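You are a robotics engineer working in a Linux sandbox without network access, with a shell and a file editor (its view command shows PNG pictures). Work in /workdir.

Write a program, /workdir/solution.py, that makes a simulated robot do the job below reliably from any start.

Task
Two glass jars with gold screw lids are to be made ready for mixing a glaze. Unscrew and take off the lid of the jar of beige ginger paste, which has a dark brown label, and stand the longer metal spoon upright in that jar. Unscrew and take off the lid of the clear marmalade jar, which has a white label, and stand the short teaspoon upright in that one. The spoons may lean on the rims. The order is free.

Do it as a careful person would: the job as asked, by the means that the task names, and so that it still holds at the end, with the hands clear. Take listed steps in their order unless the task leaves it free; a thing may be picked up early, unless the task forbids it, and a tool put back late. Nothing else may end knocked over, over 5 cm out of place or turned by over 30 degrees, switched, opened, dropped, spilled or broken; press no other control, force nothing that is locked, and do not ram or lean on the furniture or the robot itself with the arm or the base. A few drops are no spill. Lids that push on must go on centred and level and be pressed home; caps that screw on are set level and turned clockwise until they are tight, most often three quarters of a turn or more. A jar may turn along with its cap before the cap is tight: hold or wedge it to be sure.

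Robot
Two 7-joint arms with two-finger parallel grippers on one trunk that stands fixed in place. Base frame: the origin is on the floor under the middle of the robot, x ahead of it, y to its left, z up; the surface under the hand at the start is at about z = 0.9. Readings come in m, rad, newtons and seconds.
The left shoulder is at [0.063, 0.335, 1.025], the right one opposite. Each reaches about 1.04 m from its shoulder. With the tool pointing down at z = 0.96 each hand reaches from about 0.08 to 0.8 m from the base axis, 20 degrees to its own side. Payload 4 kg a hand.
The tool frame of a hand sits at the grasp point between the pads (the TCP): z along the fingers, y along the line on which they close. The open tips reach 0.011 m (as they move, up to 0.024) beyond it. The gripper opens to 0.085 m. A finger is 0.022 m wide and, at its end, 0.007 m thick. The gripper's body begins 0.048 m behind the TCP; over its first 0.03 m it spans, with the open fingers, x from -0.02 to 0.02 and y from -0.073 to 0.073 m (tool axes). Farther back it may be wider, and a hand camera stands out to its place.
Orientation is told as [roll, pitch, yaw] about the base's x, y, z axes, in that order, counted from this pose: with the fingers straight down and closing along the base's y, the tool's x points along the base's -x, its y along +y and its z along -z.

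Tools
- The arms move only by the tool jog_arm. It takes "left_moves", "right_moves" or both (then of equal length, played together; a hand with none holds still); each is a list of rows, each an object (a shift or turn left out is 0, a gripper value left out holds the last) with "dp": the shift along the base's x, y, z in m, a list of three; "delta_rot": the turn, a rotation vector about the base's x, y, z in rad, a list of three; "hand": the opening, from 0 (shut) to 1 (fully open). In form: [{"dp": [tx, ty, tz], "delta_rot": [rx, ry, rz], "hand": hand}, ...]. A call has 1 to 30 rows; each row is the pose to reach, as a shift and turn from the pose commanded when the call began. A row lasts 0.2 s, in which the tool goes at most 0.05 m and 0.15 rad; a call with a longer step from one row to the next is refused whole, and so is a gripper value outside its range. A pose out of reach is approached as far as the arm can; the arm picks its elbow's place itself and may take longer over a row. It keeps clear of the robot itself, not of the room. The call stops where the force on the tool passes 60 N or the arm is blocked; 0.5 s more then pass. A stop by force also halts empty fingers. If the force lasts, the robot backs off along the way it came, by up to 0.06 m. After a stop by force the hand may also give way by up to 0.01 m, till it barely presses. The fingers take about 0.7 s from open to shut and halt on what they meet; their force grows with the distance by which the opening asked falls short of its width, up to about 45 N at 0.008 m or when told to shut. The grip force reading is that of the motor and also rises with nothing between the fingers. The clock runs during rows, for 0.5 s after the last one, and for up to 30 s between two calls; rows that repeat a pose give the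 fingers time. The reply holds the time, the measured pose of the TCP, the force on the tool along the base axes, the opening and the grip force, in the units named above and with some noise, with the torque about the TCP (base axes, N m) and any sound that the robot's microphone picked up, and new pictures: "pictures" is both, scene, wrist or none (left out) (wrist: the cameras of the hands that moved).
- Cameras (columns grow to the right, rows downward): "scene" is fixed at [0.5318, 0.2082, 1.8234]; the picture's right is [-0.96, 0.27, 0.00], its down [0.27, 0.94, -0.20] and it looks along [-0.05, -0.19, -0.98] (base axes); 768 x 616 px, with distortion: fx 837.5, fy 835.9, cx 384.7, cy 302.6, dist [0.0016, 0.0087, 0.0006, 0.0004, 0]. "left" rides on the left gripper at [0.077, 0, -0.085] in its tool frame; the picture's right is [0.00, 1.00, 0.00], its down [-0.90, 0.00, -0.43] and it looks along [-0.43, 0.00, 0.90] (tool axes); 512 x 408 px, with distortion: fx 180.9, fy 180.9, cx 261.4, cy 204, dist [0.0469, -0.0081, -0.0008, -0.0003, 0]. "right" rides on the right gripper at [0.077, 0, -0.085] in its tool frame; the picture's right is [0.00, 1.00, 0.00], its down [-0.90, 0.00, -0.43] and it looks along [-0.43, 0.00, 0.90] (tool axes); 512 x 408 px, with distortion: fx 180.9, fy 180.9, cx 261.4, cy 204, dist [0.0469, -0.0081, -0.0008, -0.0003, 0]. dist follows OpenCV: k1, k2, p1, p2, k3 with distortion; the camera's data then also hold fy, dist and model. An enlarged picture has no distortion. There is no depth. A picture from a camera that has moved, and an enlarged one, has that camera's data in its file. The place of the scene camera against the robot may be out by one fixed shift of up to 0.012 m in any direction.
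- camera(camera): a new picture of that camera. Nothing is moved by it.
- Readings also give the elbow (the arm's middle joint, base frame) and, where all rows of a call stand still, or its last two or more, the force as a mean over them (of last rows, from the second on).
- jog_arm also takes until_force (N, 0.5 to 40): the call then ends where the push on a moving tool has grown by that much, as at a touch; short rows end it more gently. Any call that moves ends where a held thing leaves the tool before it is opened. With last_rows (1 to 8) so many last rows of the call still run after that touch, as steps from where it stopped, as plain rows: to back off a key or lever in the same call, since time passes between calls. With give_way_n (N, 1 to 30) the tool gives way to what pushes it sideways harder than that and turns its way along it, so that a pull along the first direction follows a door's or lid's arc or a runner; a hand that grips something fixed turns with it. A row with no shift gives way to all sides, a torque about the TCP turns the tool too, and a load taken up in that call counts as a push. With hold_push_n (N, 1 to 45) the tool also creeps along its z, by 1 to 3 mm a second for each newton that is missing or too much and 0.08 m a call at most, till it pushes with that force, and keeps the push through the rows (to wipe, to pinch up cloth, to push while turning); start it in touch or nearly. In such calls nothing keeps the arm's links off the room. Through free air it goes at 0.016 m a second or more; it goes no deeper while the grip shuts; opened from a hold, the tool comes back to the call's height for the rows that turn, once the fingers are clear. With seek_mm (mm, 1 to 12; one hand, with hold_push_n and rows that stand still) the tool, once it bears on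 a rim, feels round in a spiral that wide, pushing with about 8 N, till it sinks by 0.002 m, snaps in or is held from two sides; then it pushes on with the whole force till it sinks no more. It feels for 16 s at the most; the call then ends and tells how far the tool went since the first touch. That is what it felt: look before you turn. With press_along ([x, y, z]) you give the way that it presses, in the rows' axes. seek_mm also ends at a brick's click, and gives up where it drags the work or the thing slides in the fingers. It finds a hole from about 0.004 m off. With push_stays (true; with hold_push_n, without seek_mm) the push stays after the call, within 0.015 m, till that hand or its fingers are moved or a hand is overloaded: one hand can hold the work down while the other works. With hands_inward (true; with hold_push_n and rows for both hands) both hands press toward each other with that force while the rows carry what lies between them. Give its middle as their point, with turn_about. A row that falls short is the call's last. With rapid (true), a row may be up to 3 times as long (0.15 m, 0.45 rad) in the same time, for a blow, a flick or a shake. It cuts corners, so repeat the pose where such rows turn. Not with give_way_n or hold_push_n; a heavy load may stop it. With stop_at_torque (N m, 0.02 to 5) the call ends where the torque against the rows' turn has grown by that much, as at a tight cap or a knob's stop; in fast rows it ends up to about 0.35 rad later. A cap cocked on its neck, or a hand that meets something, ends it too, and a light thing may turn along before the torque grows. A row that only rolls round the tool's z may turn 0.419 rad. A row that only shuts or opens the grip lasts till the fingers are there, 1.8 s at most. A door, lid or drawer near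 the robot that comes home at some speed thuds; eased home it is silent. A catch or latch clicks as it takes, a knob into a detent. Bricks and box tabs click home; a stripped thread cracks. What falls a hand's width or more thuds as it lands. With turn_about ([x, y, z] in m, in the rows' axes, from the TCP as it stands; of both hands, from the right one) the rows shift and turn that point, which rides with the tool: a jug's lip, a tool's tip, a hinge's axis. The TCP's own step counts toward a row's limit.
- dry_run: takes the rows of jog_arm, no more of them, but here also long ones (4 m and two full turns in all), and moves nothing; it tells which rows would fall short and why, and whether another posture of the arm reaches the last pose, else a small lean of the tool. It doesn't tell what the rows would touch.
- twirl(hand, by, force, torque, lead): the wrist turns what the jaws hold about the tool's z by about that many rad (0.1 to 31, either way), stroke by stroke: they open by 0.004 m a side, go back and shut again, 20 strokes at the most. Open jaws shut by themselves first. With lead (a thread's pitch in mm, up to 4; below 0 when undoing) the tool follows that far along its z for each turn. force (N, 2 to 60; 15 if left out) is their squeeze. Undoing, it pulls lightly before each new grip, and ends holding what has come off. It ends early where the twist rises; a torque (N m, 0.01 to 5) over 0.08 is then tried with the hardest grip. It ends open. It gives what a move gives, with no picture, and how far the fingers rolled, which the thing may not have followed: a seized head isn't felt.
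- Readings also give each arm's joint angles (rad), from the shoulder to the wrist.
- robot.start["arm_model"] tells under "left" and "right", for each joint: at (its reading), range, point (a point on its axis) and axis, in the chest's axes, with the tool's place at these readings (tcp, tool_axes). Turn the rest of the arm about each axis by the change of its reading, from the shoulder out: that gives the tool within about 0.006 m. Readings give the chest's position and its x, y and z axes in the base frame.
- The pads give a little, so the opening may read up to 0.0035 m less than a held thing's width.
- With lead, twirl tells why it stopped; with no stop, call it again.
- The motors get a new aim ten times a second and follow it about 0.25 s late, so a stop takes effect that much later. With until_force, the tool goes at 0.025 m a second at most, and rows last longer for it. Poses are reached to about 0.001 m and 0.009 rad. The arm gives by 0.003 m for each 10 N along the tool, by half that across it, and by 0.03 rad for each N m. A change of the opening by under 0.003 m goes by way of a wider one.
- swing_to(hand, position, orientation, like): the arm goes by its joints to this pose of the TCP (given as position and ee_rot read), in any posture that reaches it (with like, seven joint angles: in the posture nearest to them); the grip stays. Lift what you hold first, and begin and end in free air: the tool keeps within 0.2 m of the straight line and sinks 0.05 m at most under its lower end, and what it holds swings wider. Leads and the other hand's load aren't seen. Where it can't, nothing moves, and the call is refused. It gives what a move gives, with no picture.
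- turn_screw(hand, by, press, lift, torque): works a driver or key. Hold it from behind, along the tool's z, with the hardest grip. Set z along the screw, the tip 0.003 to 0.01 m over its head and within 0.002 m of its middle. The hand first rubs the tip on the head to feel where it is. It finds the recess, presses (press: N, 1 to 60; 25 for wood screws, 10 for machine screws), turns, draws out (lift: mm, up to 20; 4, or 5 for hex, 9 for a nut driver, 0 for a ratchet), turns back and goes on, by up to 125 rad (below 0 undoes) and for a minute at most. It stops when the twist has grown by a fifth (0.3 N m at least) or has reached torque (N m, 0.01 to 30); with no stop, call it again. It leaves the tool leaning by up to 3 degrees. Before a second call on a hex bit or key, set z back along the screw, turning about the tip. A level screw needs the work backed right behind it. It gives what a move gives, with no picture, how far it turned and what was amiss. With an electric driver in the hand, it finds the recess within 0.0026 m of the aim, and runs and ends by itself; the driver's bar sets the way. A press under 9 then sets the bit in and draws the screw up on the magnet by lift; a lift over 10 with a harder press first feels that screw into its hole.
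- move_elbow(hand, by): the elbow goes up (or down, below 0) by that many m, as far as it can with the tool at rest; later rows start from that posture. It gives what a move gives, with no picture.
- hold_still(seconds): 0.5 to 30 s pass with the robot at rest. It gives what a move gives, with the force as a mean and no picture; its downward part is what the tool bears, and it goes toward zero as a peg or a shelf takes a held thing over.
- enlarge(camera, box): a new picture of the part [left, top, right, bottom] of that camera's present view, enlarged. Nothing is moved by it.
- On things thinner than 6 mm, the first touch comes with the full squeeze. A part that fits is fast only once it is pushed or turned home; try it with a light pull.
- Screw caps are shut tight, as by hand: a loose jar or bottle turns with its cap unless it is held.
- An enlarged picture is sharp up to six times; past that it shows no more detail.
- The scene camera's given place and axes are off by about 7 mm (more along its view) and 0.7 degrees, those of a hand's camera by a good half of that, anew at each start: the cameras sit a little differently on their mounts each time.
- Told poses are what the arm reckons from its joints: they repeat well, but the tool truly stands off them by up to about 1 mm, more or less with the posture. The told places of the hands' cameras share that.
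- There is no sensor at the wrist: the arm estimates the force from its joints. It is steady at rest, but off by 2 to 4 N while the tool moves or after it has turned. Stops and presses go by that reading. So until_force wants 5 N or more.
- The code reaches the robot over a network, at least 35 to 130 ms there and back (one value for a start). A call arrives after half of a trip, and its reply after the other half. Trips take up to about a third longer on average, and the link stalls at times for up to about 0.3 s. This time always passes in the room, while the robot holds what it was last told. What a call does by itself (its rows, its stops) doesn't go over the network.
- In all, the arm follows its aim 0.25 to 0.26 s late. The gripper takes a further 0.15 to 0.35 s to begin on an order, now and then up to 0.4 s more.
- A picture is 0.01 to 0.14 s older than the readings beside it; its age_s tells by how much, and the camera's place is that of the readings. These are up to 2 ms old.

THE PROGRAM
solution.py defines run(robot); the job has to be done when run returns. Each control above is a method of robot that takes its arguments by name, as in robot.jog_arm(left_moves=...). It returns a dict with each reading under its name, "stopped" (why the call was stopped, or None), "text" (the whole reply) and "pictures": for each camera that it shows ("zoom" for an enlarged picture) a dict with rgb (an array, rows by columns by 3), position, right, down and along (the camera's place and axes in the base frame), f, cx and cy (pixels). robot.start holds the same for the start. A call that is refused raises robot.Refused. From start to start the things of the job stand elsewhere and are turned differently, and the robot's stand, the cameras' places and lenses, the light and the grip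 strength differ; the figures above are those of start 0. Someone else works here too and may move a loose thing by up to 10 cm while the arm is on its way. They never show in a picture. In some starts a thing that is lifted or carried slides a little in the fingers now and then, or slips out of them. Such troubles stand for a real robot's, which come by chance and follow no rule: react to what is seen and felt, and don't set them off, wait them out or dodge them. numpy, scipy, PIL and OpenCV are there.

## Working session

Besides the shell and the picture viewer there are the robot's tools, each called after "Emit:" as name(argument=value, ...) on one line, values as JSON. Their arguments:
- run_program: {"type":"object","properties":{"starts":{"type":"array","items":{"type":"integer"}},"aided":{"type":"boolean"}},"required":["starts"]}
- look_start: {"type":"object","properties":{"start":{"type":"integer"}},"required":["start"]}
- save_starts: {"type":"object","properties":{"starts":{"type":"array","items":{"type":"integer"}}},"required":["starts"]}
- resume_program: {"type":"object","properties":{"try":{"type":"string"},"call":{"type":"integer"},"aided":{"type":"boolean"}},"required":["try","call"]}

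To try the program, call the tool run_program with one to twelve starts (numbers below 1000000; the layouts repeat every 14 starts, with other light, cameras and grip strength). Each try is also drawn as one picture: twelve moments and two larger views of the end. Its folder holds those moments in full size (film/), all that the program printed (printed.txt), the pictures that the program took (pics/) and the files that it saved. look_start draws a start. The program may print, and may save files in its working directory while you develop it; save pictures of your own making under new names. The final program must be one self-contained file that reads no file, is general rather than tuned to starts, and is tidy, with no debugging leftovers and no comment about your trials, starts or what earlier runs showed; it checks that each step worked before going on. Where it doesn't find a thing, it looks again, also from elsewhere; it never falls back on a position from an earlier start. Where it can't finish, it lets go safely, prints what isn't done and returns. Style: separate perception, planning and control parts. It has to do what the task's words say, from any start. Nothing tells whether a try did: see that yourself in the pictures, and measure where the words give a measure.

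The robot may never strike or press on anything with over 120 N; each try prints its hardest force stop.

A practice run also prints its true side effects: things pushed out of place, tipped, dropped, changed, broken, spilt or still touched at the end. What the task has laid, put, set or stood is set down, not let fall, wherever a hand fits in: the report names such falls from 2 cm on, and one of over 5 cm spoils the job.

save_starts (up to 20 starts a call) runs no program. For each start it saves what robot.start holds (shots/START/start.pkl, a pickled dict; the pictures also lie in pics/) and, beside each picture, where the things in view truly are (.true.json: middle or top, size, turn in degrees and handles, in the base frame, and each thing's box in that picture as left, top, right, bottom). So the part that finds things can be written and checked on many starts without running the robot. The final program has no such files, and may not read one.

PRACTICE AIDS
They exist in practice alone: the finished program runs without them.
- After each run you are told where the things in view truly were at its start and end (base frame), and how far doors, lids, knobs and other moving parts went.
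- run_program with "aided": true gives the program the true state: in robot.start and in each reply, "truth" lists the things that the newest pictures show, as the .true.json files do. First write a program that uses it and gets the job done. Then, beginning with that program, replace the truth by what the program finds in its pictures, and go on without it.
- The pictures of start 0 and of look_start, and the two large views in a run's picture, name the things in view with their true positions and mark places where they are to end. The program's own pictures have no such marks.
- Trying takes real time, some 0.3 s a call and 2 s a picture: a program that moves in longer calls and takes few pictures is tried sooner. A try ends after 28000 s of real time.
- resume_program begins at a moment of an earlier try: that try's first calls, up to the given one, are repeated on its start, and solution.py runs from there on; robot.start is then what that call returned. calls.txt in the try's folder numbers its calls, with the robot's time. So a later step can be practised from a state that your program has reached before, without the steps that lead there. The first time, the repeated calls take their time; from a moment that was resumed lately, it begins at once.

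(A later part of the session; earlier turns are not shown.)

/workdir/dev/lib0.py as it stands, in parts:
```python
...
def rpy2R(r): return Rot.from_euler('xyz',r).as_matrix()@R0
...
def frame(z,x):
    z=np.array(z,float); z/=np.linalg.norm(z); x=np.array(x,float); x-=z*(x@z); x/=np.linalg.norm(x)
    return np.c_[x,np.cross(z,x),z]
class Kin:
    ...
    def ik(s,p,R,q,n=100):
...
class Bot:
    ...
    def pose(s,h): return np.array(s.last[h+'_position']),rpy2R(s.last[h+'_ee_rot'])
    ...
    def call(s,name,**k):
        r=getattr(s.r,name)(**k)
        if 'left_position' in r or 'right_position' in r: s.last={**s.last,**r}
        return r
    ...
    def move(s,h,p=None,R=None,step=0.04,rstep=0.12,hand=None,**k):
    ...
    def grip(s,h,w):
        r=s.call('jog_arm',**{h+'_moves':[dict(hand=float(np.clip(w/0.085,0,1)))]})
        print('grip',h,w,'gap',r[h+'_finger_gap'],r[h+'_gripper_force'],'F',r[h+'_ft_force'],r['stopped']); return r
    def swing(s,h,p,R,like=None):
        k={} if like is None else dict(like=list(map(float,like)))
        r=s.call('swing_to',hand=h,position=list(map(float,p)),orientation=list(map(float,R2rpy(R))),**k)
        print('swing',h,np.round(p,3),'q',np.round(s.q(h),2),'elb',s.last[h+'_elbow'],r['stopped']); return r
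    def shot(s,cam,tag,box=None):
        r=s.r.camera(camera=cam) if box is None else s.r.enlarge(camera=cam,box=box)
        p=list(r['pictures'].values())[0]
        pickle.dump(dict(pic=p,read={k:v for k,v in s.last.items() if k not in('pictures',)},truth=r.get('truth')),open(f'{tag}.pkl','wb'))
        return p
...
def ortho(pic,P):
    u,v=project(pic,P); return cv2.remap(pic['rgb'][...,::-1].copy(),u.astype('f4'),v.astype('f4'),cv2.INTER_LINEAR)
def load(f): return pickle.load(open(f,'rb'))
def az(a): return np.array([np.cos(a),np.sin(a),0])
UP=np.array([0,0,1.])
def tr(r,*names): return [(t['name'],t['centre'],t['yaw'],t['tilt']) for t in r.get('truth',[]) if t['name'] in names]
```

View /workdir/dev/v.png

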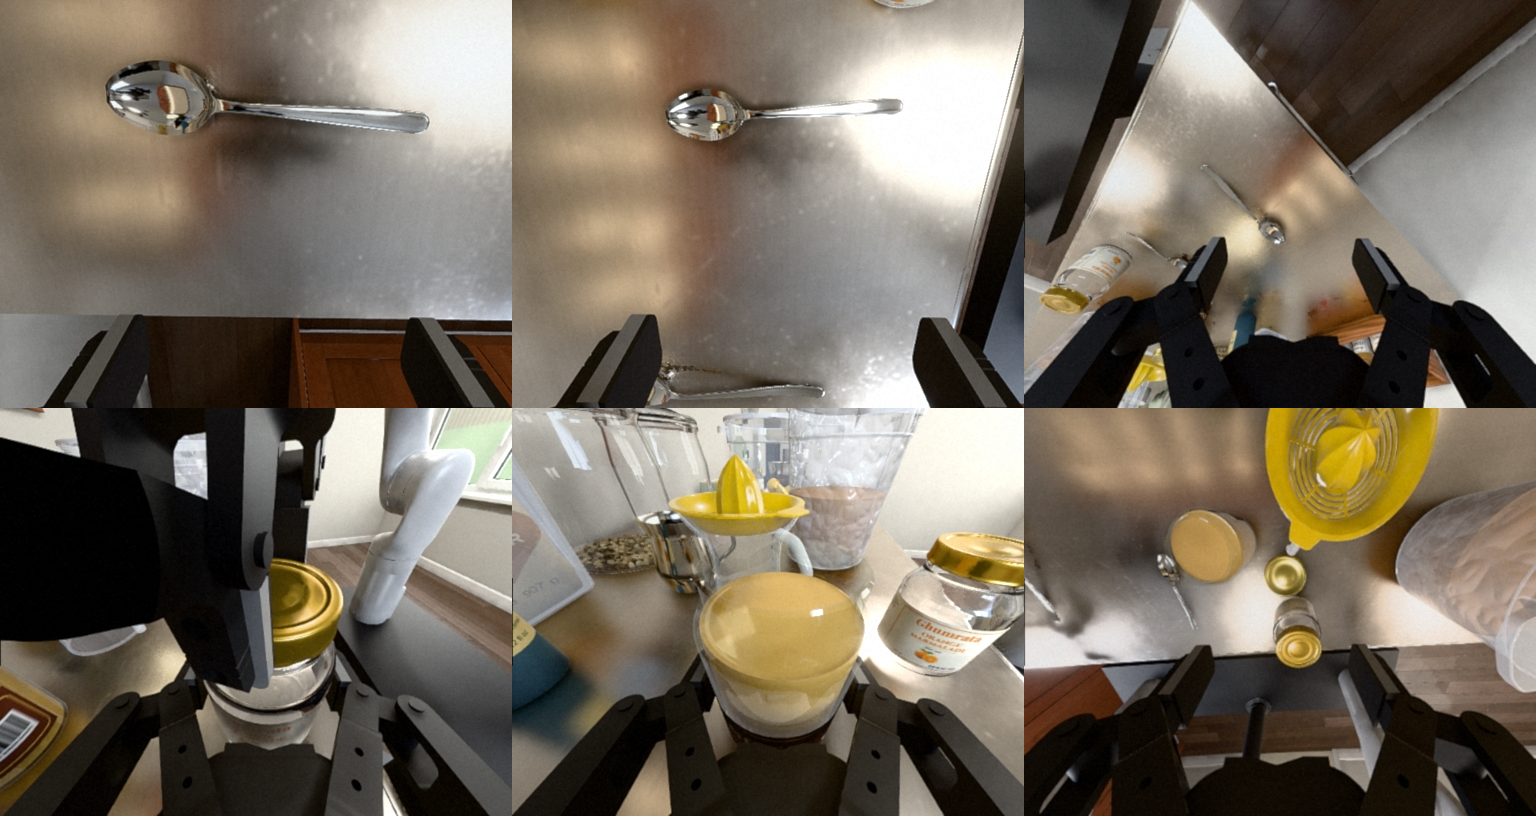

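```bash
cd /workdir
python3 - <<'E'
import sys; sys.path.insert(0,'dev')
from lib0 import *
def ray(i,u,v,off):
    p=load(f'shots/{i}/start.pkl')['pictures']['scene']
    d=p['along']+p['right']*(u-p['cx'])/p['f']+p['down']*(v-p['cy'])/p['fy']
    return p['position']-np.r_[off,0],d/np.linalg.norm(d)
def tri(rs):
    A=sum(np.eye(3)-np.outer(d,d) for o,d in rs); b=sum((np.eye(3)-np.outer(d,d))@o for o,d in rs); x=np.linalg.solve(A,b)
    return x.round(3),[np.linalg.norm(np.cross(x-o,d)).round(3) for o,d in rs]
print('cab corner',tri([ray(12,541,205,(0,-.05)),ray(4,527,69,(-.05,-.05)),ray(9,671,155,(0,-.05)),ray(3,703,87,(0,0))]))
def onz(r,z=0.9): o,d=r; return (o+d*(z-o[2])/d[2]).round(3)
print('front-left corner',onz(ray(5,613,534,(0,0))),onz(ray(7,659,337,(.05,0))),onz(ray(2,300,541,(.05,-.05))))
print('back-left',onz(ray(1,182,32,(.05,0))))
E
cat > solution.py <<'E'
import sys,os,time
sys.path.insert(0,'/workdir/dev')
from lib0 import *
def look(t,a=0.):
    z=az(a)*np.sin(t)-UP*np.cos(t); return frame(z,-az(a)-UP*0.01)
def run(robot):
    b=Bot(robot)
    b.move('left',[0.36,0.33,1.25],look(0.35),hand=1)
    R=look(0.45)
    k=0
    for x,y in [(0.40,-0.30),(0.40,-0.24),(0.40,-0.18),(0.40,-0.12),(0.40,-0.06),(0.46,-0.06),(0.52,-0.06),(0.52,-0.12),(0.52,-0.18),(0.46,-0.18)]:
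        b.move('right',[x,y,1.22],R); b.shot('right',f'r{k}'); k+=1
    b.move('right',[0.36,-0.33,1.25],look(0.35))
    k=0
    for x,y in [(0.40,0.24),(0.40,0.18),(0.40,0.12),(0.40,0.06),(0.40,0.0),(0.46,0.0),(0.52,0.0),(0.52,0.06),(0.52,0.12),(0.46,0.12)]:
        b.move('left',[x,y,1.22],R); b.shot('left',f'l{k}'); k+=1
    b.move('left',[0.45,0.12,1.22],hand=0);b.grip('left',0); b.shot('left','closed')
    b.move('left',[0.45,0.3,1.3],frame([1,0,0],[0,0,-1]),hand=1); b.shot('left','fw')
    b.move('left',[0.35,0.55,1.3],frame([0,1,-.3],[0,0,-1]),hand=1); b.shot('left','lf')
E
```

```text
cab corner (array([ 0.672, -0.134,  1.408]), [np.float64(0.009), np.float64(0.011), np.float64(0.008), np.float64(0.004)])
front-left corner [0.298 0.422 0.9  ] [0.282 0.412 0.9  ] [0.288 0.418 0.9  ]
back-left [1.012 0.427 0.9  ]
```

Emit:
run_program(starts=[1], aided=true)

```text
start 1: the program ran to its end; ended at 40 s after 49 calls; force stops 0; side effects: none; picture: runs/005_start1/film.png
truly, at the start (base frame, m): ginger paste jar middle [0.744, -0.103, 0.962], turned -70.0 degrees; spoon middle [0.55, 0.153, 0.909], turned 178.0 degrees; orange marmalade jar middle [0.422, -0.082, 0.951], turned 33.0 degrees; teaspoon middle [0.568, 0.024, 0.907], turned -21.0 degrees; batter tub lid middle [0.523, -0.385, 1.105], turned -90.0 degrees; lid middle [0.422, -0.082, 0.999], turned 32.0 degrees; batter tub middle [0.523, -0.385, 1.003], turned -90.0 degrees; yellow citrus reamer middle [0.624, -0.187, 1.03], turned -90.0 degrees; juicer cup middle [0.616, -0.186, 0.961], turned -90.0 degrees; steel milk jug middle [0.719, -0.236, 0.947], turned -150.0 degrees; gold jar lid middle [0.744, -0.103, 1.022], turned -70.0 degrees; spare tub lid middle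 [0.677, -0.559, 1.107], turned -90.0 degrees; hand soap pump middle [0.775, -0.036, 1.091], slid to -0.0 (shut 0.0, open 0.012)
truly, at the end (base frame, m): ginger paste jar middle [0.744, -0.103, 0.962], turned -70.0 degrees; spoon middle [0.55, 0.153, 0.909], turned 178.0 degrees; orange marmalade jar middle [0.422, -0.082, 0.951], turned 33.0 degrees; teaspoon middle [0.568, 0.024, 0.907], turned -21.0 degrees; jam jar top [0.422, -0.082, 0.904], turned 33.0 degrees; batter tub lid middle [0.523, -0.385, 1.105], turned -90.0 degrees; batter tub middle [0.523, -0.385, 1.003], turned -90.0 degrees; lid middle [0.422, -0.082, 0.999], turned 32.0 degrees; yellow citrus reamer middle [0.624, -0.187, 1.03], turned -90.0 degrees; spare tub lid middle [0.677, -0.559, 1.107], turned -90.0 degrees; juicer cup middle [0.616, -0.186, 0.961], turned -90.0 degrees
truly, parts that move: hand soap pump slides from 0 (shut) to 12 (open) mm: -0 at the start, -0 to -0 on the way, -0 at the end; front lid clip turns from 0 (shut) to 110 (open) degrees: 0 at the start, 0 to 0 on the way, 0 at the end; left lid clip turns from 0 (shut) to 110 (open) degrees: 0 at the start, 0 to 0 on the way, 0 at the end
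-0.9, 0.6] None
move right [ 0.46 -0.18  1.22] err [0.0002 0.0003 0.0004] 0.007 q [-1.5  -0.04 -1.91  1.38  0.15  1.33  2.72] elb [0.045, -0.3088, 1.445] F [0.9, -2.2, 0.4] None
move right [ 0.36 -0.33  1.25] err [-0.0002 -0.0004  0.0007] 0.009 q [-1.63  0.46 -2.39  1.45  0.56  1.72  2.54] elb [0.033, -0.5109, 1.404] F [1.1, -2.2, 1.1] None
move left [0.4  0.24 1.22] err [-0.0003  0.0024  0.0006] 0.005 q [ 0.38 -0.2  -0.01  1.58  0.18  1.35  2.74] elb [-0.017, 0.3671, 1.4371] F [0.9, -1.3, -1.8] None
move left [0.4  0.18 1.22] err [-0.0003 -0.0012  0.    ] 0.006 q [ 0.44 -0.13 -0.16  1.52  0.24  1.38  2.53] elb [0.0131, 0.358, 1.4419] F [-0.2, -0.5, -2.6] None
move left [0.4  0.12 1.22] err [ 0.      0.0005 -0.0001] 0.003 q [ 0.5  -0.03 -0.27  1.43  0.31  1.42  2.36] elb [0.0499, 0.3421, 1.445] F [-0.8, 0.5, -2.0] None
move left [0.4  0.06 1.22] err [-0.0004  0.0001  0.0001] 0.006 q [ 0.6   0.08 -0.36  1.32  0.39  1.47  2.21] elb [0.0898, 0.3171, 1.444] F [-2.3, -1.3, -0.3] None
move left [0.4  0.   1.22] err [ 0.0002 -0.0003 -0.0007] 0.005 q [ 0.72  0.22 -0.4   1.17  0.48  1.55  2.08] elb [0.1299, 0.2761, 1.436] F [-0.6, -0.8, -1.0] None
move left [0.46 0.   1.22] err [ 0.0009 -0.0008  0.0008] 0.005 q [ 0.65  0.31 -0.38  1.05  0.48  1.54  2.2 ] elb [0.1631, 0.259, 1.426] F [-2.0, -0.9, -1.6] None
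move left [0.52 0.   1.22] err [-0.0004  0.0006 -0.0001] 0.004 q [ 0.61  0.42 -0.36  0.89  0.49  1.56  2.29] elb [0.201, 0.2391, 1.411] F [-1.5, -1.6, -0.5] None
move left [0.52 0.06 1.22] err [-0.0008  0.0001 -0.0004] 0.007 q [ 0.46  0.3  -0.37  1.06  0.42  1.47  2.38] elb [0.172, 0.282, 1.4281] F [-0.5, -0.9, -0.2] None
move left [0.52 0.12 1.22] err [ 0.0009 -0.0004  0.    ] 0.005 q [ 0.31  0.21 -0.35  1.18  0.34  1.4   2.5 ] elb [0.1422, 0.31, 1.4371] F [-1.9, -0.7, -0.4] None
move left [0.46 0.12 1.22] err [-0.0001 -0.0003 -0.0002] 0.005 q [ 0.34  0.09 -0.38  1.31  0.33  1.4   2.44] elb [0.0951, 0.324, 1.444] F [-1.3, 0.3, -0.3] None
move left [0.45 0.12 1.22] err [-0.0001  0.0001 -0.0004] 0.0 q [ 0.34  0.07 -0.38  1.34  0.32  1.4   2.42] elb [0.087, 0.3269, 1.4449] F [0.0, 0.3, -0.7] None
grip left 0 gap 0.0 36.4 F [-0.2, 0.3, -0.8] None
move left [0.45 0.3  1.3 ] err [ 0.0001 -0.0009  0.0007] 0.007 q [-0.52 -0.61 -0.3   2.38  0.81 -0.37  2.19] elb [-0.1541, 0.2141, 1.3679] F [0.0, 0.6, -1.2] None
move left [0.35 0.55 1.3 ] err [-0.0006  0.0008 -0.0001] 0.008 q [-1.66 -0.53 -1.22  1.74  0.74  1.12  1.74] elb [0.0701, 0.113, 1.385] F [-0.6, -0.3, -1.1] None
```

```bash
cd /workdir; python3 - <<'E'
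import sys; sys.path.insert(0,'dev')
from lib0 import *
ims=[load(f'runs/005_start1/{i}.pkl')['pic']['rgb'][:408,:,::-1] for i in ('r2','r7','l2','closed','fw','lf')]
cv2.imwrite('dev/v.png',np.vstack([np.hstack(ims[:3]),np.hstack(ims[3:])]))
E
```

```text
(no output)
```

View /workdir/dev/v.png

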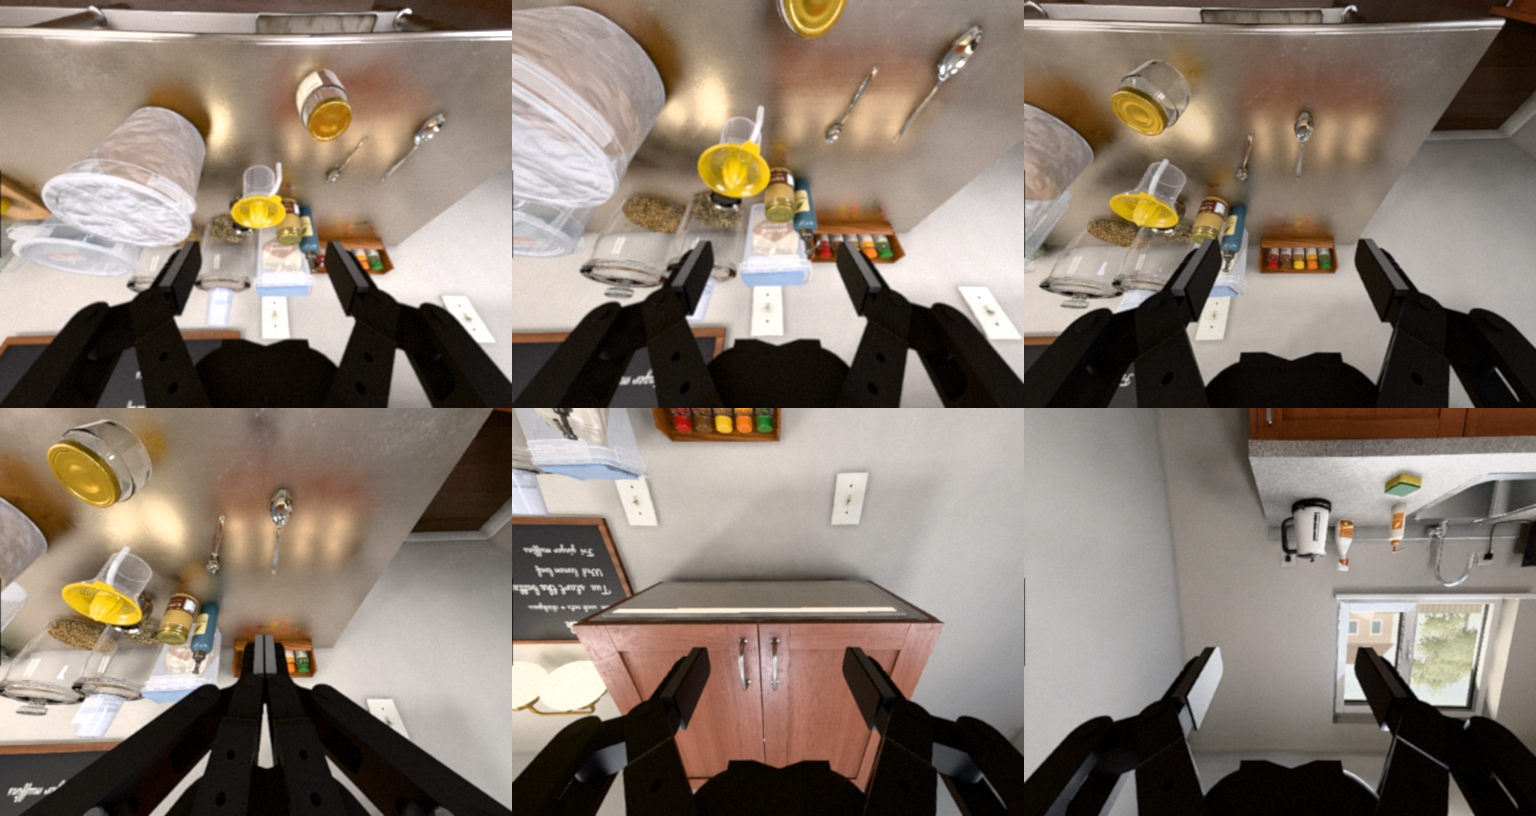

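```bash
cd /workdir
cat > dev/stereo0.py <<'E'
import sys,time; sys.path.insert(0,'/workdir/dev')
from lib0 import *
class View:
    def __init__(s,pic):
        s.o=np.array(pic['position']); s.R=np.array([pic['right'],pic['down'],pic['along']])
        s.K=np.array([[pic['f'],0,pic['cx']],[0,pic.get('fy',pic['f']),pic['cy']],[0,0,1]])
        s.rgb=cv2.undistort(pic['rgb'],s.K,np.array(pic['dist'])) if 'dist' in pic else pic['rgb']
        s.gray=cv2.GaussianBlur(cv2.cvtColor(s.rgb,cv2.COLOR_RGB2GRAY).astype('f4'),(0,0),0.6)
def handmask(vs):
    m=np.max([v.gray for v in vs],0)<75
    m=cv2.morphologyEx(m.astype('u1'),cv2.MORPH_CLOSE,np.ones((9,9)))
    n,l=cv2.connectedComponents(m); keep=np.isin(l,[k for k in np.unique(l[-12]) if k])
    return cv2.dilate(keep.astype('u1'),np.ones((13,13)))>0
def sweep(ref,src,free,n=110,near=0.16,far=1.1,win=5):
    H,W=ref.gray.shape; box=lambda a:cv2.blur(a,(win,win))
    a=ref.gray; ma=box(a); va=box(a*a)-ma*ma
    g=cv2.Canny(cv2.GaussianBlur(ref.rgb,(0,0),0.7),25,50,L2gradient=True)>0
    vv,uu=np.nonzero(g&free)
    inv=np.linspace(1/far,1/near,n); S=np.zeros((n,len(src),len(uu)),'f4')
    for j,s in enumerate(src):
        A=s.K@s.R@ref.R.T@np.linalg.inv(ref.K); t=s.K@s.R@(ref.o-s.o)
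        img=np.where(free,s.gray,np.nan).astype('f4')
        for i,w in enumerate(inv):
            Hm=A.copy(); Hm[:,2]+=t*w
            b=cv2.warpPerspective(s.gray,Hm,(W,H),flags=cv2.INTER_LINEAR|cv2.WARP_INVERSE_MAP)
            p=Hm@np.array([uu,vv,np.ones_like(uu)]); x=np.rint(p[0]/p[2]).astype(int); y=np.rint(p[1]/p[2]).astype(int)
            ok=free[np.clip(y,0,H-1),np.clip(x,0,W-1)]
            mb=box(b)[vv,uu]; vb=box(b*b)[vv,uu]-mb*mb; c=box(a*b)[vv,uu]-ma[vv,uu]*mb
            S[i,j]=np.where(ok,c/np.sqrt((va[vv,uu]+4)*(vb+4)),np.nan)
    cnt=np.isfinite(S).sum(1); sc=np.nansum(np.maximum(S,0),1)/np.maximum(cnt,len(src)*0.7)
    k=sc.argmax(0); idx=np.arange(len(uu)); best=sc[k,idx]
    far_=np.abs(np.arange(n)[:,None]-k)>4; second=np.where(far_,sc,0).max(0)
    kk=np.clip(k,1,n-2); l,c,r=sc[kk-1,idx],sc[kk,idx],sc[kk+1,idx]; d=0.5*(l-r)/np.minimum(l-2*c+r,-1e-6)
    w=inv[kk]+np.clip(d,-1,1)*(inv[1]-inv[0])
    ok=(best>0.6)&(best-second>0.08)&(k==kk)
    rays=(np.linalg.inv(ref.K)@np.array([uu,vv,np.ones_like(uu)])).T@ref.R
    return (ref.o+rays/w[:,None])[ok]
def draw(P,f,x0=0.2,x1=1.1,y0=-0.6,y1=0.5,s=0.0012):
    im=np.zeros((int((x1-x0)/s),int((y1-y0)/s),3),'u1'); P=P[np.argsort(P[:,2])]
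    col=cv2.applyColorMap(np.clip((P[:,2]-0.88)/0.27*255,0,255).astype('u1')[:,None],cv2.COLORMAP_TURBO)[:,0]
    for p,c in zip(P,col):
        if p[2]>0.88: cv2.circle(im,(int((y1-p[1])/s),int((x1-p[0])/s)),1,tuple(map(int,c)),-1)
    return im
if __name__=='__main__':
    out=[]
    for h in 'rl':
        vs=[View(load(f'runs/005_start1/{h}{i}.pkl')['pic']) for i in range(10)]
        free=~handmask(vs); free[:4]=free[-4:]=False; free[:,:4]=free[:,-4:]=False
        t=time.time()
        for i in (1,3,5,7,9):
            src=sorted([v for v in vs if v is not vs[i]],key=lambda v:np.linalg.norm(v.o-vs[i].o))[:5]
            out.append(sweep(vs[i],src,free))
        print(time.time()-t,[len(o) for o in out])
    pickle.dump(out,open('dev/pts.pkl','wb'))
    from scipy.spatial import cKDTree
    keep=[]
    for i,P in enumerate(out):
        n=sum(cKDTree(Q).query(P)[0]<0.005 for j,Q in enumerate(out) if j!=i); keep.append(P[n>=2])
    cv2.imwrite('dev/v.png',np.hstack([draw(np.vstack(out),0),draw(np.vstack(keep),0)]))
E
python3 dev/stereo0.py
```

```text
9.267326354980469 [6476, 5889, 5835, 6828, 6937]
8.767031908035278 [6476, 5889, 5835, 6828, 6937, 5121, 5075, 5360, 5504, 5266]
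```

View /workdir/dev/v.png

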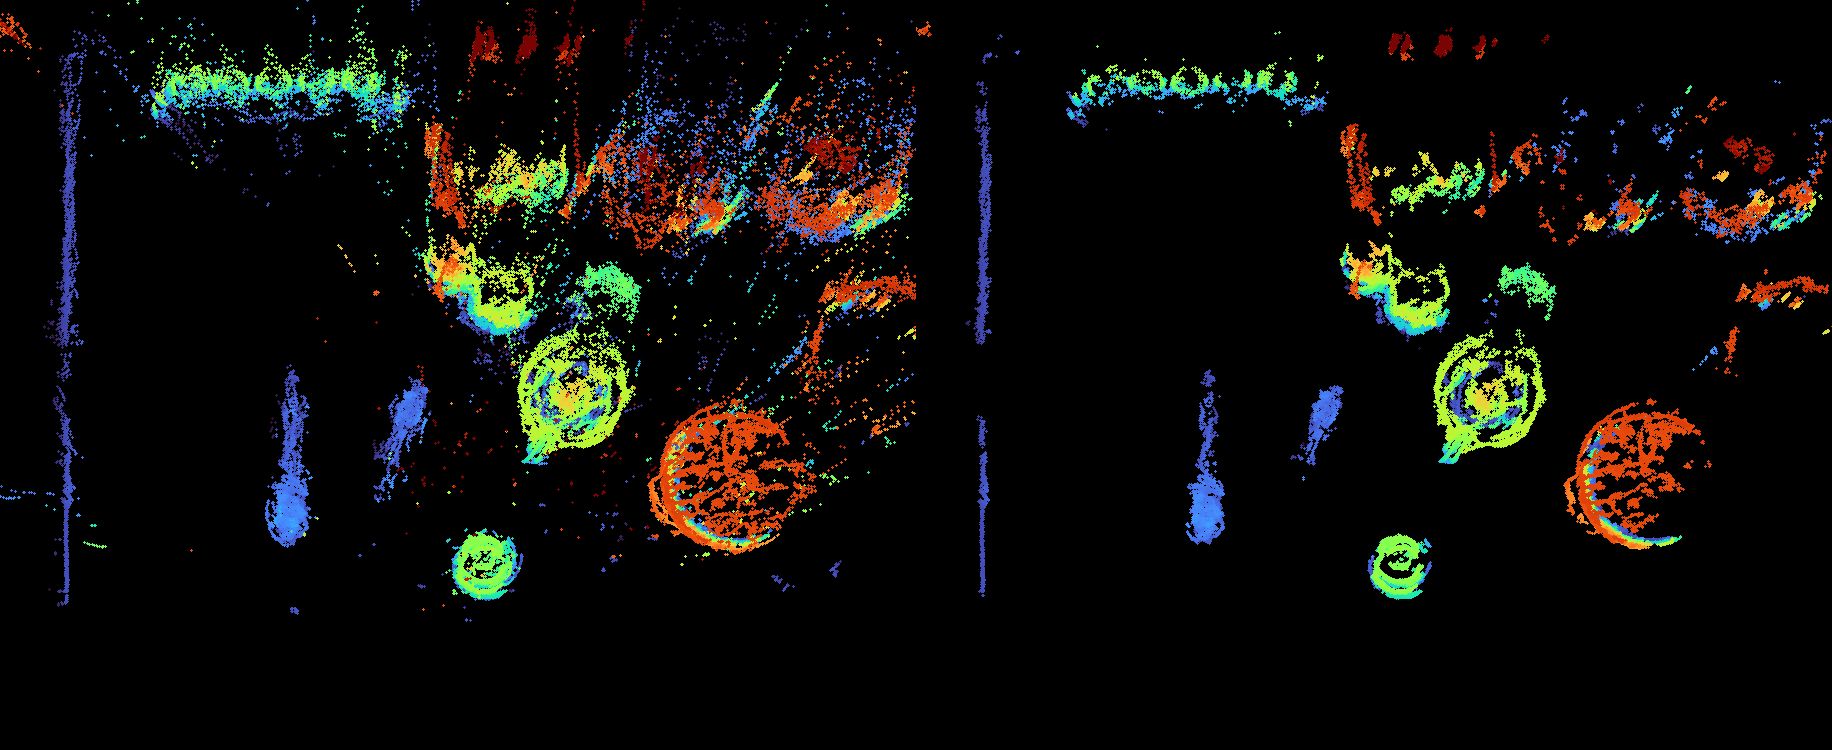

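```bash
cd /workdir
python3 - <<'E'
import sys; sys.path.insert(0,'dev')
from lib0 import *
for i in (0,1,5,10,12):
    s=load(f'shots/{i}/start.pkl')
    for h in('left','right'):
        R=rpy2R(s[h+'_ee_rot']); p=s['pictures'][h]
        print(i,h,(R.T@(p['position']-s[h+'_position'])).round(4),(R.T@p['along']).round(3),p['f'],p['cx'],p['cy'],p['dist'])
E
cat > solution.py <<'E'
import sys,os,time
sys.path.insert(0,'/workdir/dev')
from lib0 import *
def run(robot):
    b=Bot(robot); s0=load('/workdir/shots/0/start.pkl')
    KL=Kin(s0,'left')
    c=np.array([0.495,0.267,0.9]); s=az(np.radians(-5)); J=np.array([0.515,-0.056,0.905])
    b.move('right',[0.35,-0.3,1.2])
    def go(p,R,seed):
        q,e=KL.ik(p,R,seed); print('ik',q.round(2),e); t=b.last['time']; r=b.swing('left',p,R,q); print('dt',r['time']-t)
    R=frame([0,-np.cos(.5),-np.sin(.5)],-UP)
    go(np.array([0.5,0.36,1.1]),R,[0,.7,0,1.7,-1.5,1.2,-0.6])
    b.move('left',[0.5,0.33,0.96],R); b.shot('left','side',[56,0,456,320])
    b.move('left',[0.5,0.36,1.1],R)
    a=np.radians(20); R=frame(-UP*np.cos(a)+s*np.sin(a),-s)
    g=c-s*0.068   # contact point on the counter
    low=0.0235*np.cos(a)+0.011*np.sin(a)
    p=g+UP*low-s*0.012*np.sin(a)
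    go(p+UP*0.1,R,[0.3,.5,0,1.5,0,1.5,2.6])
    b.grip('left',0.03); b.move('left',p+UP*0.015,R); b.shot('left','pre')
    r=b.move('left',p-UP*0.006,R,step=0.003,until_force=10)
    b.move('left',b.pose('left')[0]+UP*0.003,R)
    r=b.grip('left',0); print(tr(r,'spoon'))
    p,R=b.pose('left'); print('grasp z',p[2]-0.9,low)
    r=b.move('left',p+UP*0.03,R,pictures='scene'); print(tr(r,'spoon'),r['left_finger_gap'])
    tip=R.T@(c+s*0.0945+UP*0.009-p); ax=R.T@s
    b.move('left',p+UP*0.25,R)
    d=az(np.radians(110)); R2=frame(-d*np.cos(a)-UP*np.sin(a),UP); print(R2@ax)
    p2=J+UP*0.15-R2@tip
    go(p2,R2,[0,.7,0,1.7,-1.5,1.2,2.5]); b.shot('left','hang'); b.shot('right','hangr'); r=b.call('camera',camera='scene'); print(tr(r,'spoon'))
    for k in range(7):
        r=b.move('left',p2-UP*(0.02*k+0.02),R2,step=0.005,until_force=12,pictures='scene' if k%3==0 else 'none'); print(tr(r,'spoon','ginger paste jar'))
    r=b.move('left',p2-UP*0.16,R2,step=0.003,until_force=8); print(tr(r,'spoon','ginger paste jar'))
    b.shot('right','in')
    r=b.grip('left',0.03);print(tr(r,'spoon'))
    r=b.move('left',b.pose('left')[0]-R2[:,2]*0.08,R2,pictures='scene');print(tr(r,'spoon'))
    b.shot('left','done')
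E
```

```text
0 left [ 0.0772 -0.0006 -0.0848] [-0.429 -0.001  0.903] 180.9 261.4 204.0 [ 0.0469 -0.0081 -0.0008 -0.0003  0.    ]
0 right [ 0.0746 -0.0003 -0.0842] [-0.428 -0.001  0.904] 180.9 261.4 204.0 [ 0.0469 -0.0081 -0.0008 -0.0003  0.    ]
1 left [ 0.0767 -0.0004 -0.0848] [-0.43  -0.001  0.903] 180.9 261.4 204.0 [ 0.0469 -0.0081 -0.0008 -0.0003  0.    ]
1 right [ 0.0761  0.0012 -0.0844] [-0.431 -0.001  0.902] 180.9 261.4 204.0 [ 0.0469 -0.0081 -0.0008 -0.0003  0.    ]
5 left [ 0.0762 -0.0005 -0.0843] [-0.43   0.001  0.903] 180.9 261.4 204.0 [ 0.0469 -0.0081 -0.0008 -0.0003  0.    ]
5 right [ 0.0769  0.0025 -0.0846] [-0.429  0.001  0.903] 180.9 261.4 204.0 [ 0.0469 -0.0081 -0.0008 -0.0003  0.    ]
10 left [ 0.0769 -0.0004 -0.0846] [-0.429  0.001  0.903] 180.9 261.4 204.0 [ 0.0469 -0.0081 -0.0008 -0.0003  0.    ]
10 right [ 0.0756  0.0003 -0.0843] [-0.43   0.001  0.903] 180.9 261.4 204.0 [ 0.0469 -0.0081 -0.0008 -0.0003  0.    ]
12 left [ 0.0773 -0.0003 -0.0845] [-0.43   0.002  0.903] 180.9 261.4 204.0 [ 0.0469 -0.0081 -0.0008 -0.0003  0.    ]
12 right [ 0.0751 -0.0003 -0.0847] [-0.43   0.001  0.903] 180.9 261.4 204.0 [ 0.0469 -0.0081 -0.0008 -0.0003  0.    ]
```

Emit:
resume_program(try="004_start0", call=84, aided=true)

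```text
start 0: the program ran to its end; ended at 177 s after 30 calls; force stops 1, the hardest at 60 N; side effects: ginger jar was pushed out of place; picture: runs/006_start0/film.png
truly, at the start (base frame, m): ginger paste jar middle [0.586, -0.057, 0.962], turned 157.0 degrees; spoon middle [0.495, 0.267, 0.909], turned -5.0 degrees; orange marmalade jar middle [0.376, -0.042, 0.951], turned 160.0 degrees; teaspoon middle [0.437, 0.046, 0.907], turned 2.0 degrees; batter tub lid middle [0.473, -0.385, 1.105], turned -90.0 degrees; yellow citrus reamer middle [0.574, -0.187, 1.03], turned -90.0 degrees; lid middle [0.376, -0.042, 0.999], turned 160.0 degrees; batter tub middle [0.473, -0.385, 1.003], turned -90.0 degrees; juicer cup middle [0.566, -0.187, 0.961], turned -90.0 degrees; gold jar lid middle [0.586, -0.057, 1.022], turned 157.0 degrees; steel milk jug middle [0.669, -0.236, 0.947], turned -150.0 degrees; hand soap pump middle [0.725, -0.036, 1.091], slid to -0.0 (shut 0.0, open 0.012); front lid clip middle [0.788, -0.116, 1.1], turned to 0.0 degrees (shut 0.0, open 110.0); spare tub lid middle [0.627, -0.559, 1.107], turned -90.0 degrees; hand soap bottle middle [0.733, -0.04, 0.986], turned -65.0 degrees; spare tub middle [0.627, -0.562, 1.004], turned -90.0 degrees
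truly, at the end (base frame, m): ginger paste jar middle [0.515, -0.056, 0.962], turned 155.0 degrees; spoon middle [0.496, 0.267, 0.909], turned -6.0 degrees; ginger jar top [0.515, -0.056, 0.905], turned 155.0 degrees; orange marmalade jar middle [0.386, -0.145, 0.951], turned 160.0 degrees; teaspoon middle [0.437, 0.046, 0.907], turned 2.0 degrees; jam jar top [0.386, -0.145, 0.904], turned 160.0 degrees; batter tub lid middle [0.473, -0.385, 1.105], turned -90.0 degrees; lid middle [0.386, -0.145, 1.001], turned -104.0 degrees; gold jar lid middle [0.459, -0.132, 0.906], turned -106.0 degrees; yellow citrus reamer middle [0.575, -0.188, 1.03], turned -90.0 degrees; hand soap pump middle [0.725, -0.036, 1.091], slid to -0.0 (shut 0.0, open 0.012); batter tub middle [0.473, -0.385, 1.003], turned -90.0 degrees; juicer cup middle [0.567, -0.187, 0.961], turned -90.0 degrees; hand soap bottle middle [0.733, -0.04, 0.986], turned -65.0 degrees; front lid clip middle [0.788, -0.116, 1.1], turned to 0.0 degrees (shut 0.0, open 110.0); steel milk jug middle [0.669, -0.236, 0.947], turned -150.0 degrees
truly, parts that move: hand soap pump slides from 0 (shut) to 12 (open) mm: -0 at the start, -0 to -0 on the way, -0 at the end; front lid clip turns from 0 (shut) to 110 (open) degrees: 0 at the start, 0 to 0 on the way, 0 at the end; left lid clip turns from 0 (shut) to 110 (open) degrees: 0 at the start, 0 to 0 on the way, 0 at the end
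 5.100000000000023
[('spoon', [0.496, 0.267, 0.909], -6.0, 0)]
move left [ 0.509 -0.037  1.202] err [-0.0002  0.0001  0.0001] 0.002 q [ 0.24  0.18 -0.02  1.82 -1.45  0.88  1.85] elb [0.1349, 0.3169, 1.4392] F [1.0, 0.1, 0.5] None
[('ginger paste jar', [0.515, -0.056, 0.962], 155.0, 0), ('spoon', [0.496, 0.267, 0.909], -6.0, 0)]
move left [ 0.509 -0.037  1.182] err [ 0.0003 -0.0002  0.    ] 0.002 q [ 0.23  0.2  -0.03  1.86 -1.5   0.88  1.93] elb [0.144, 0.316, 1.4369] F [0.9, -0.8, 0.4] None
[('ginger paste jar', [0.515, -0.056, 0.962], 155.0, 0), ('spoon', [0.496, 0.267, 0.909], -6.0, 0)]
move left [ 0.509 -0.037  1.162] err [-0.0004 -0.0004 -0.0002] 0.006 q [ 0.23  0.23 -0.04  1.91 -1.57  0.87  2.03] elb [0.1541, 0.314, 1.435] F [0.1, 0.7, -0.4] None
[('ginger paste jar', [0.515, -0.056, 0.962], 155.0, 0), ('spoon', [0.496, 0.267, 0.909], -6.0, 0)]
move left [ 0.509 -0.037  1.142] err [ 0.0003 -0.0004  0.0002] 0.002 q [ 0.23  0.26 -0.04  1.94 -1.61  0.87  2.1 ] elb [0.1659, 0.3111, 1.4321] F [-0.8, 0.4, 0.0] None
[('ginger paste jar', [0.515, -0.056, 0.962], 155.0, 0), ('spoon', [0.496, 0.267, 0.909], -6.0, 0)]
move left [ 0.509 -0.037  1.122] err [ 0.0001  0.0007 -0.0004] 0.003 q [ 0.22  0.29 -0.04  1.97 -1.67  0.88  2.19] elb [0.178, 0.309, 1.428] F [0.0, 0.6, 0.7] None
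[('ginger paste jar', [0.515, -0.056, 0.962], 155.0, 0), ('spoon', [0.496, 0.267, 0.909], -6.0, 0)]
move left [ 0.509 -0.037  1.102] err [0.0001 0.0002 0.0004] 0.006 q [ 0.22  0.32 -0.04  2.01 -1.73  0.88  2.28] elb [0.1911, 0.3061, 1.424] F [-0.3, -0.6, -0.7] None
[('ginger paste jar', [0.515, -0.056, 0.962], 155.0, 0), ('spoon', [0.496, 0.267, 0.909], -6.0, 0)]
move left [ 0.509 -0.037  1.082] err [-0.0002 -0.0007  0.0003] 0.006 q [ 0.22  0.36 -0.05  2.04 -1.79  0.89  2.37] elb [0.2058, 0.3018, 1.4189] F [-0.1, 0.6, 0.2] None
[('ginger paste jar', [0.515, -0.056, 0.962], 155.0, 0), ('spoon', [0.496, 0.267, 0.909], -6.0, 0)]
move left [ 0.509 -0.037  1.062] err [ 0.0001  0.0004 -0.0008] 0.007 q [ 0.22  0.4  -0.04  2.06 -1.82  0.91  2.44] elb [0.2218, 0.2992, 1.412] F [0.4, -1.0, 0.2] None
[('ginger paste jar', [0.515, -0.056, 0.962], 155.0, 0), ('spoon', [0.496, 0.267, 0.909], -6.0, 0)]
grip left 0.03 gap 0.03 0.2 F [0.5, -0.8, 0.3] None
[('spoon', [0.496, 0.267, 0.909], -6.0, 0)]
move left [0.483 0.034 1.088] err [-0.0006  0.0001  0.0004] 0.006 q [ 0.08  0.28  0.02  2.14 -1.64  1.05  2.37] elb [0.1749, 0.326, 1.4289] F [0.1, -1.1, -0.4] None
[('spoon', [0.496, 0.267, 0.909], -6.0, 0)]
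```

```bash
cd /workdir; head -18 runs/006_start0/printed.txt | cut -c1-250;  python3 - <<'E'
import sys; sys.path.insert(0,'dev')
from lib0 import *
d=load('runs/006_start0/side.pkl'); p=d['pic']
c=np.array([0.495,0.267,0.9]); s=az(np.radians(-5))
r=0.0002; A,Z=np.meshgrid(np.arange(0.11,-0.11,-r),np.arange(0.05,-0.03,-r))
im=ortho(p,c+A[...,None]*s+Z[...,None]*UP)
for z in (0,0.01,0.02): cv2.line(im,(0,int((0.05-z)/r)),(40,int((0.05-z)/r)),(0,255,0))
a=np.hstack([cv2.resize(load(f'runs/006_start0/{i}.pkl')['pic']['rgb'][:408,:,::-1],(550,408)) for i in('side','pre')])
cv2.imwrite('dev/v.png',np.vstack([im[:,:1100],a]))
E
```

```text
move right [ 0.35 -0.3   1.2 ] err [-0.0001  0.001  -0.0003] 0.004 q [-1.26  0.3  -1.81  1.38  0.3   1.82 -0.55] elb [0.0838, -0.447, 1.429] F [0.3, 0.9, 1.6] None
ik [-0.49  0.62  0.2   1.35 -0.92  1.92 -0.86] 8.738649762894342e-05
swing left [0.5  0.36 1.1 ] q [-0.5   0.62  0.18  1.35 -0.92  1.92 -0.86] elb [0.2721, 0.4519, 1.3669] None
dt 8.400000000000006
move left [0.5  0.33 0.96] err [0.0003 0.     0.0004] 0.004 q [-0.46  0.77  0.16  1.58 -0.91  1.64 -0.6 ] elb [0.321, 0.4651, 1.326] F [0.3, -0.4, 4.1] None
move left [0.5  0.36 1.1 ] err [-0.0003 -0.0003 -0.0015] 0.004 q [-0.51  0.61  0.17  1.36 -0.91  1.9  -0.86] elb [0.2702, 0.4532, 1.3682] F [-0.5, -0.3, 4.5] None
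ik [ 0.2  -0.06  0.02  2.05  0.04  0.8   3.03] 2.124069328651533e-05
swing left [0.423 0.273 1.026] q [ 0.21 -0.06  0.03  2.05  0.05  0.81  3.02] elb [0.0369, 0.3401, 1.4449] None
dt 12.599999999999994
grip left 0.03 gap 0.03 0.0 F [-0.9, -0.9, -0.5] None
move left [0.423 0.273 0.941] err [-0.0005  0.0005 -0.0011] 0.006 q [0.21 0.07 0.04 2.24 0.04 0.48 3.03] elb [0.0911, 0.3289, 1.4441] F [0.3, -0.7, -0.5] None
move left [0.423 0.273 0.92 ] err [0.0001 0.0003 0.0058] 0.009 q [0.21 0.1  0.04 2.27 0.06 0.41 2.99] elb [0.104, 0.326, 1.443] F [-0.9, -0.1, 0.2] stopped in row 7 (left hand): the force on the tool changed by as much as was asked; the commanded pos
move left [0.423 0.274 0.929] err [-0.0004 -0.0004 -0.0003] 0.006 q [0.21 0.1  0.04 2.27 0.06 0.42 3.01] elb [0.1008, 0.3271, 1.444] F [-1.0, 0.3, -1.0] None
grip left 0 gap 0.0 35.2 F [-0.5, 0.2, 0.6] None
[('spoon', [0.496, 0.267, 0.909], -6.0, 1)]
grasp z 0.028699999999999948 0.025844998165051203
move left [0.423 0.273 0.959] err [ 0.0002 -0.0002 -0.0129] 0.0 q [0.2  0.06 0.03 2.24 0.05 0.49 3.01] elb [0.0862, 0.33, 1.445] F [-0.4, 0.9, -1.5] stopped in row 1 (left hand): the held thing left the tool; the commanded pose is now the measured on
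[('spoon', [0.496, 0.267, 0.909], -6.0, 0)] 0.0
```

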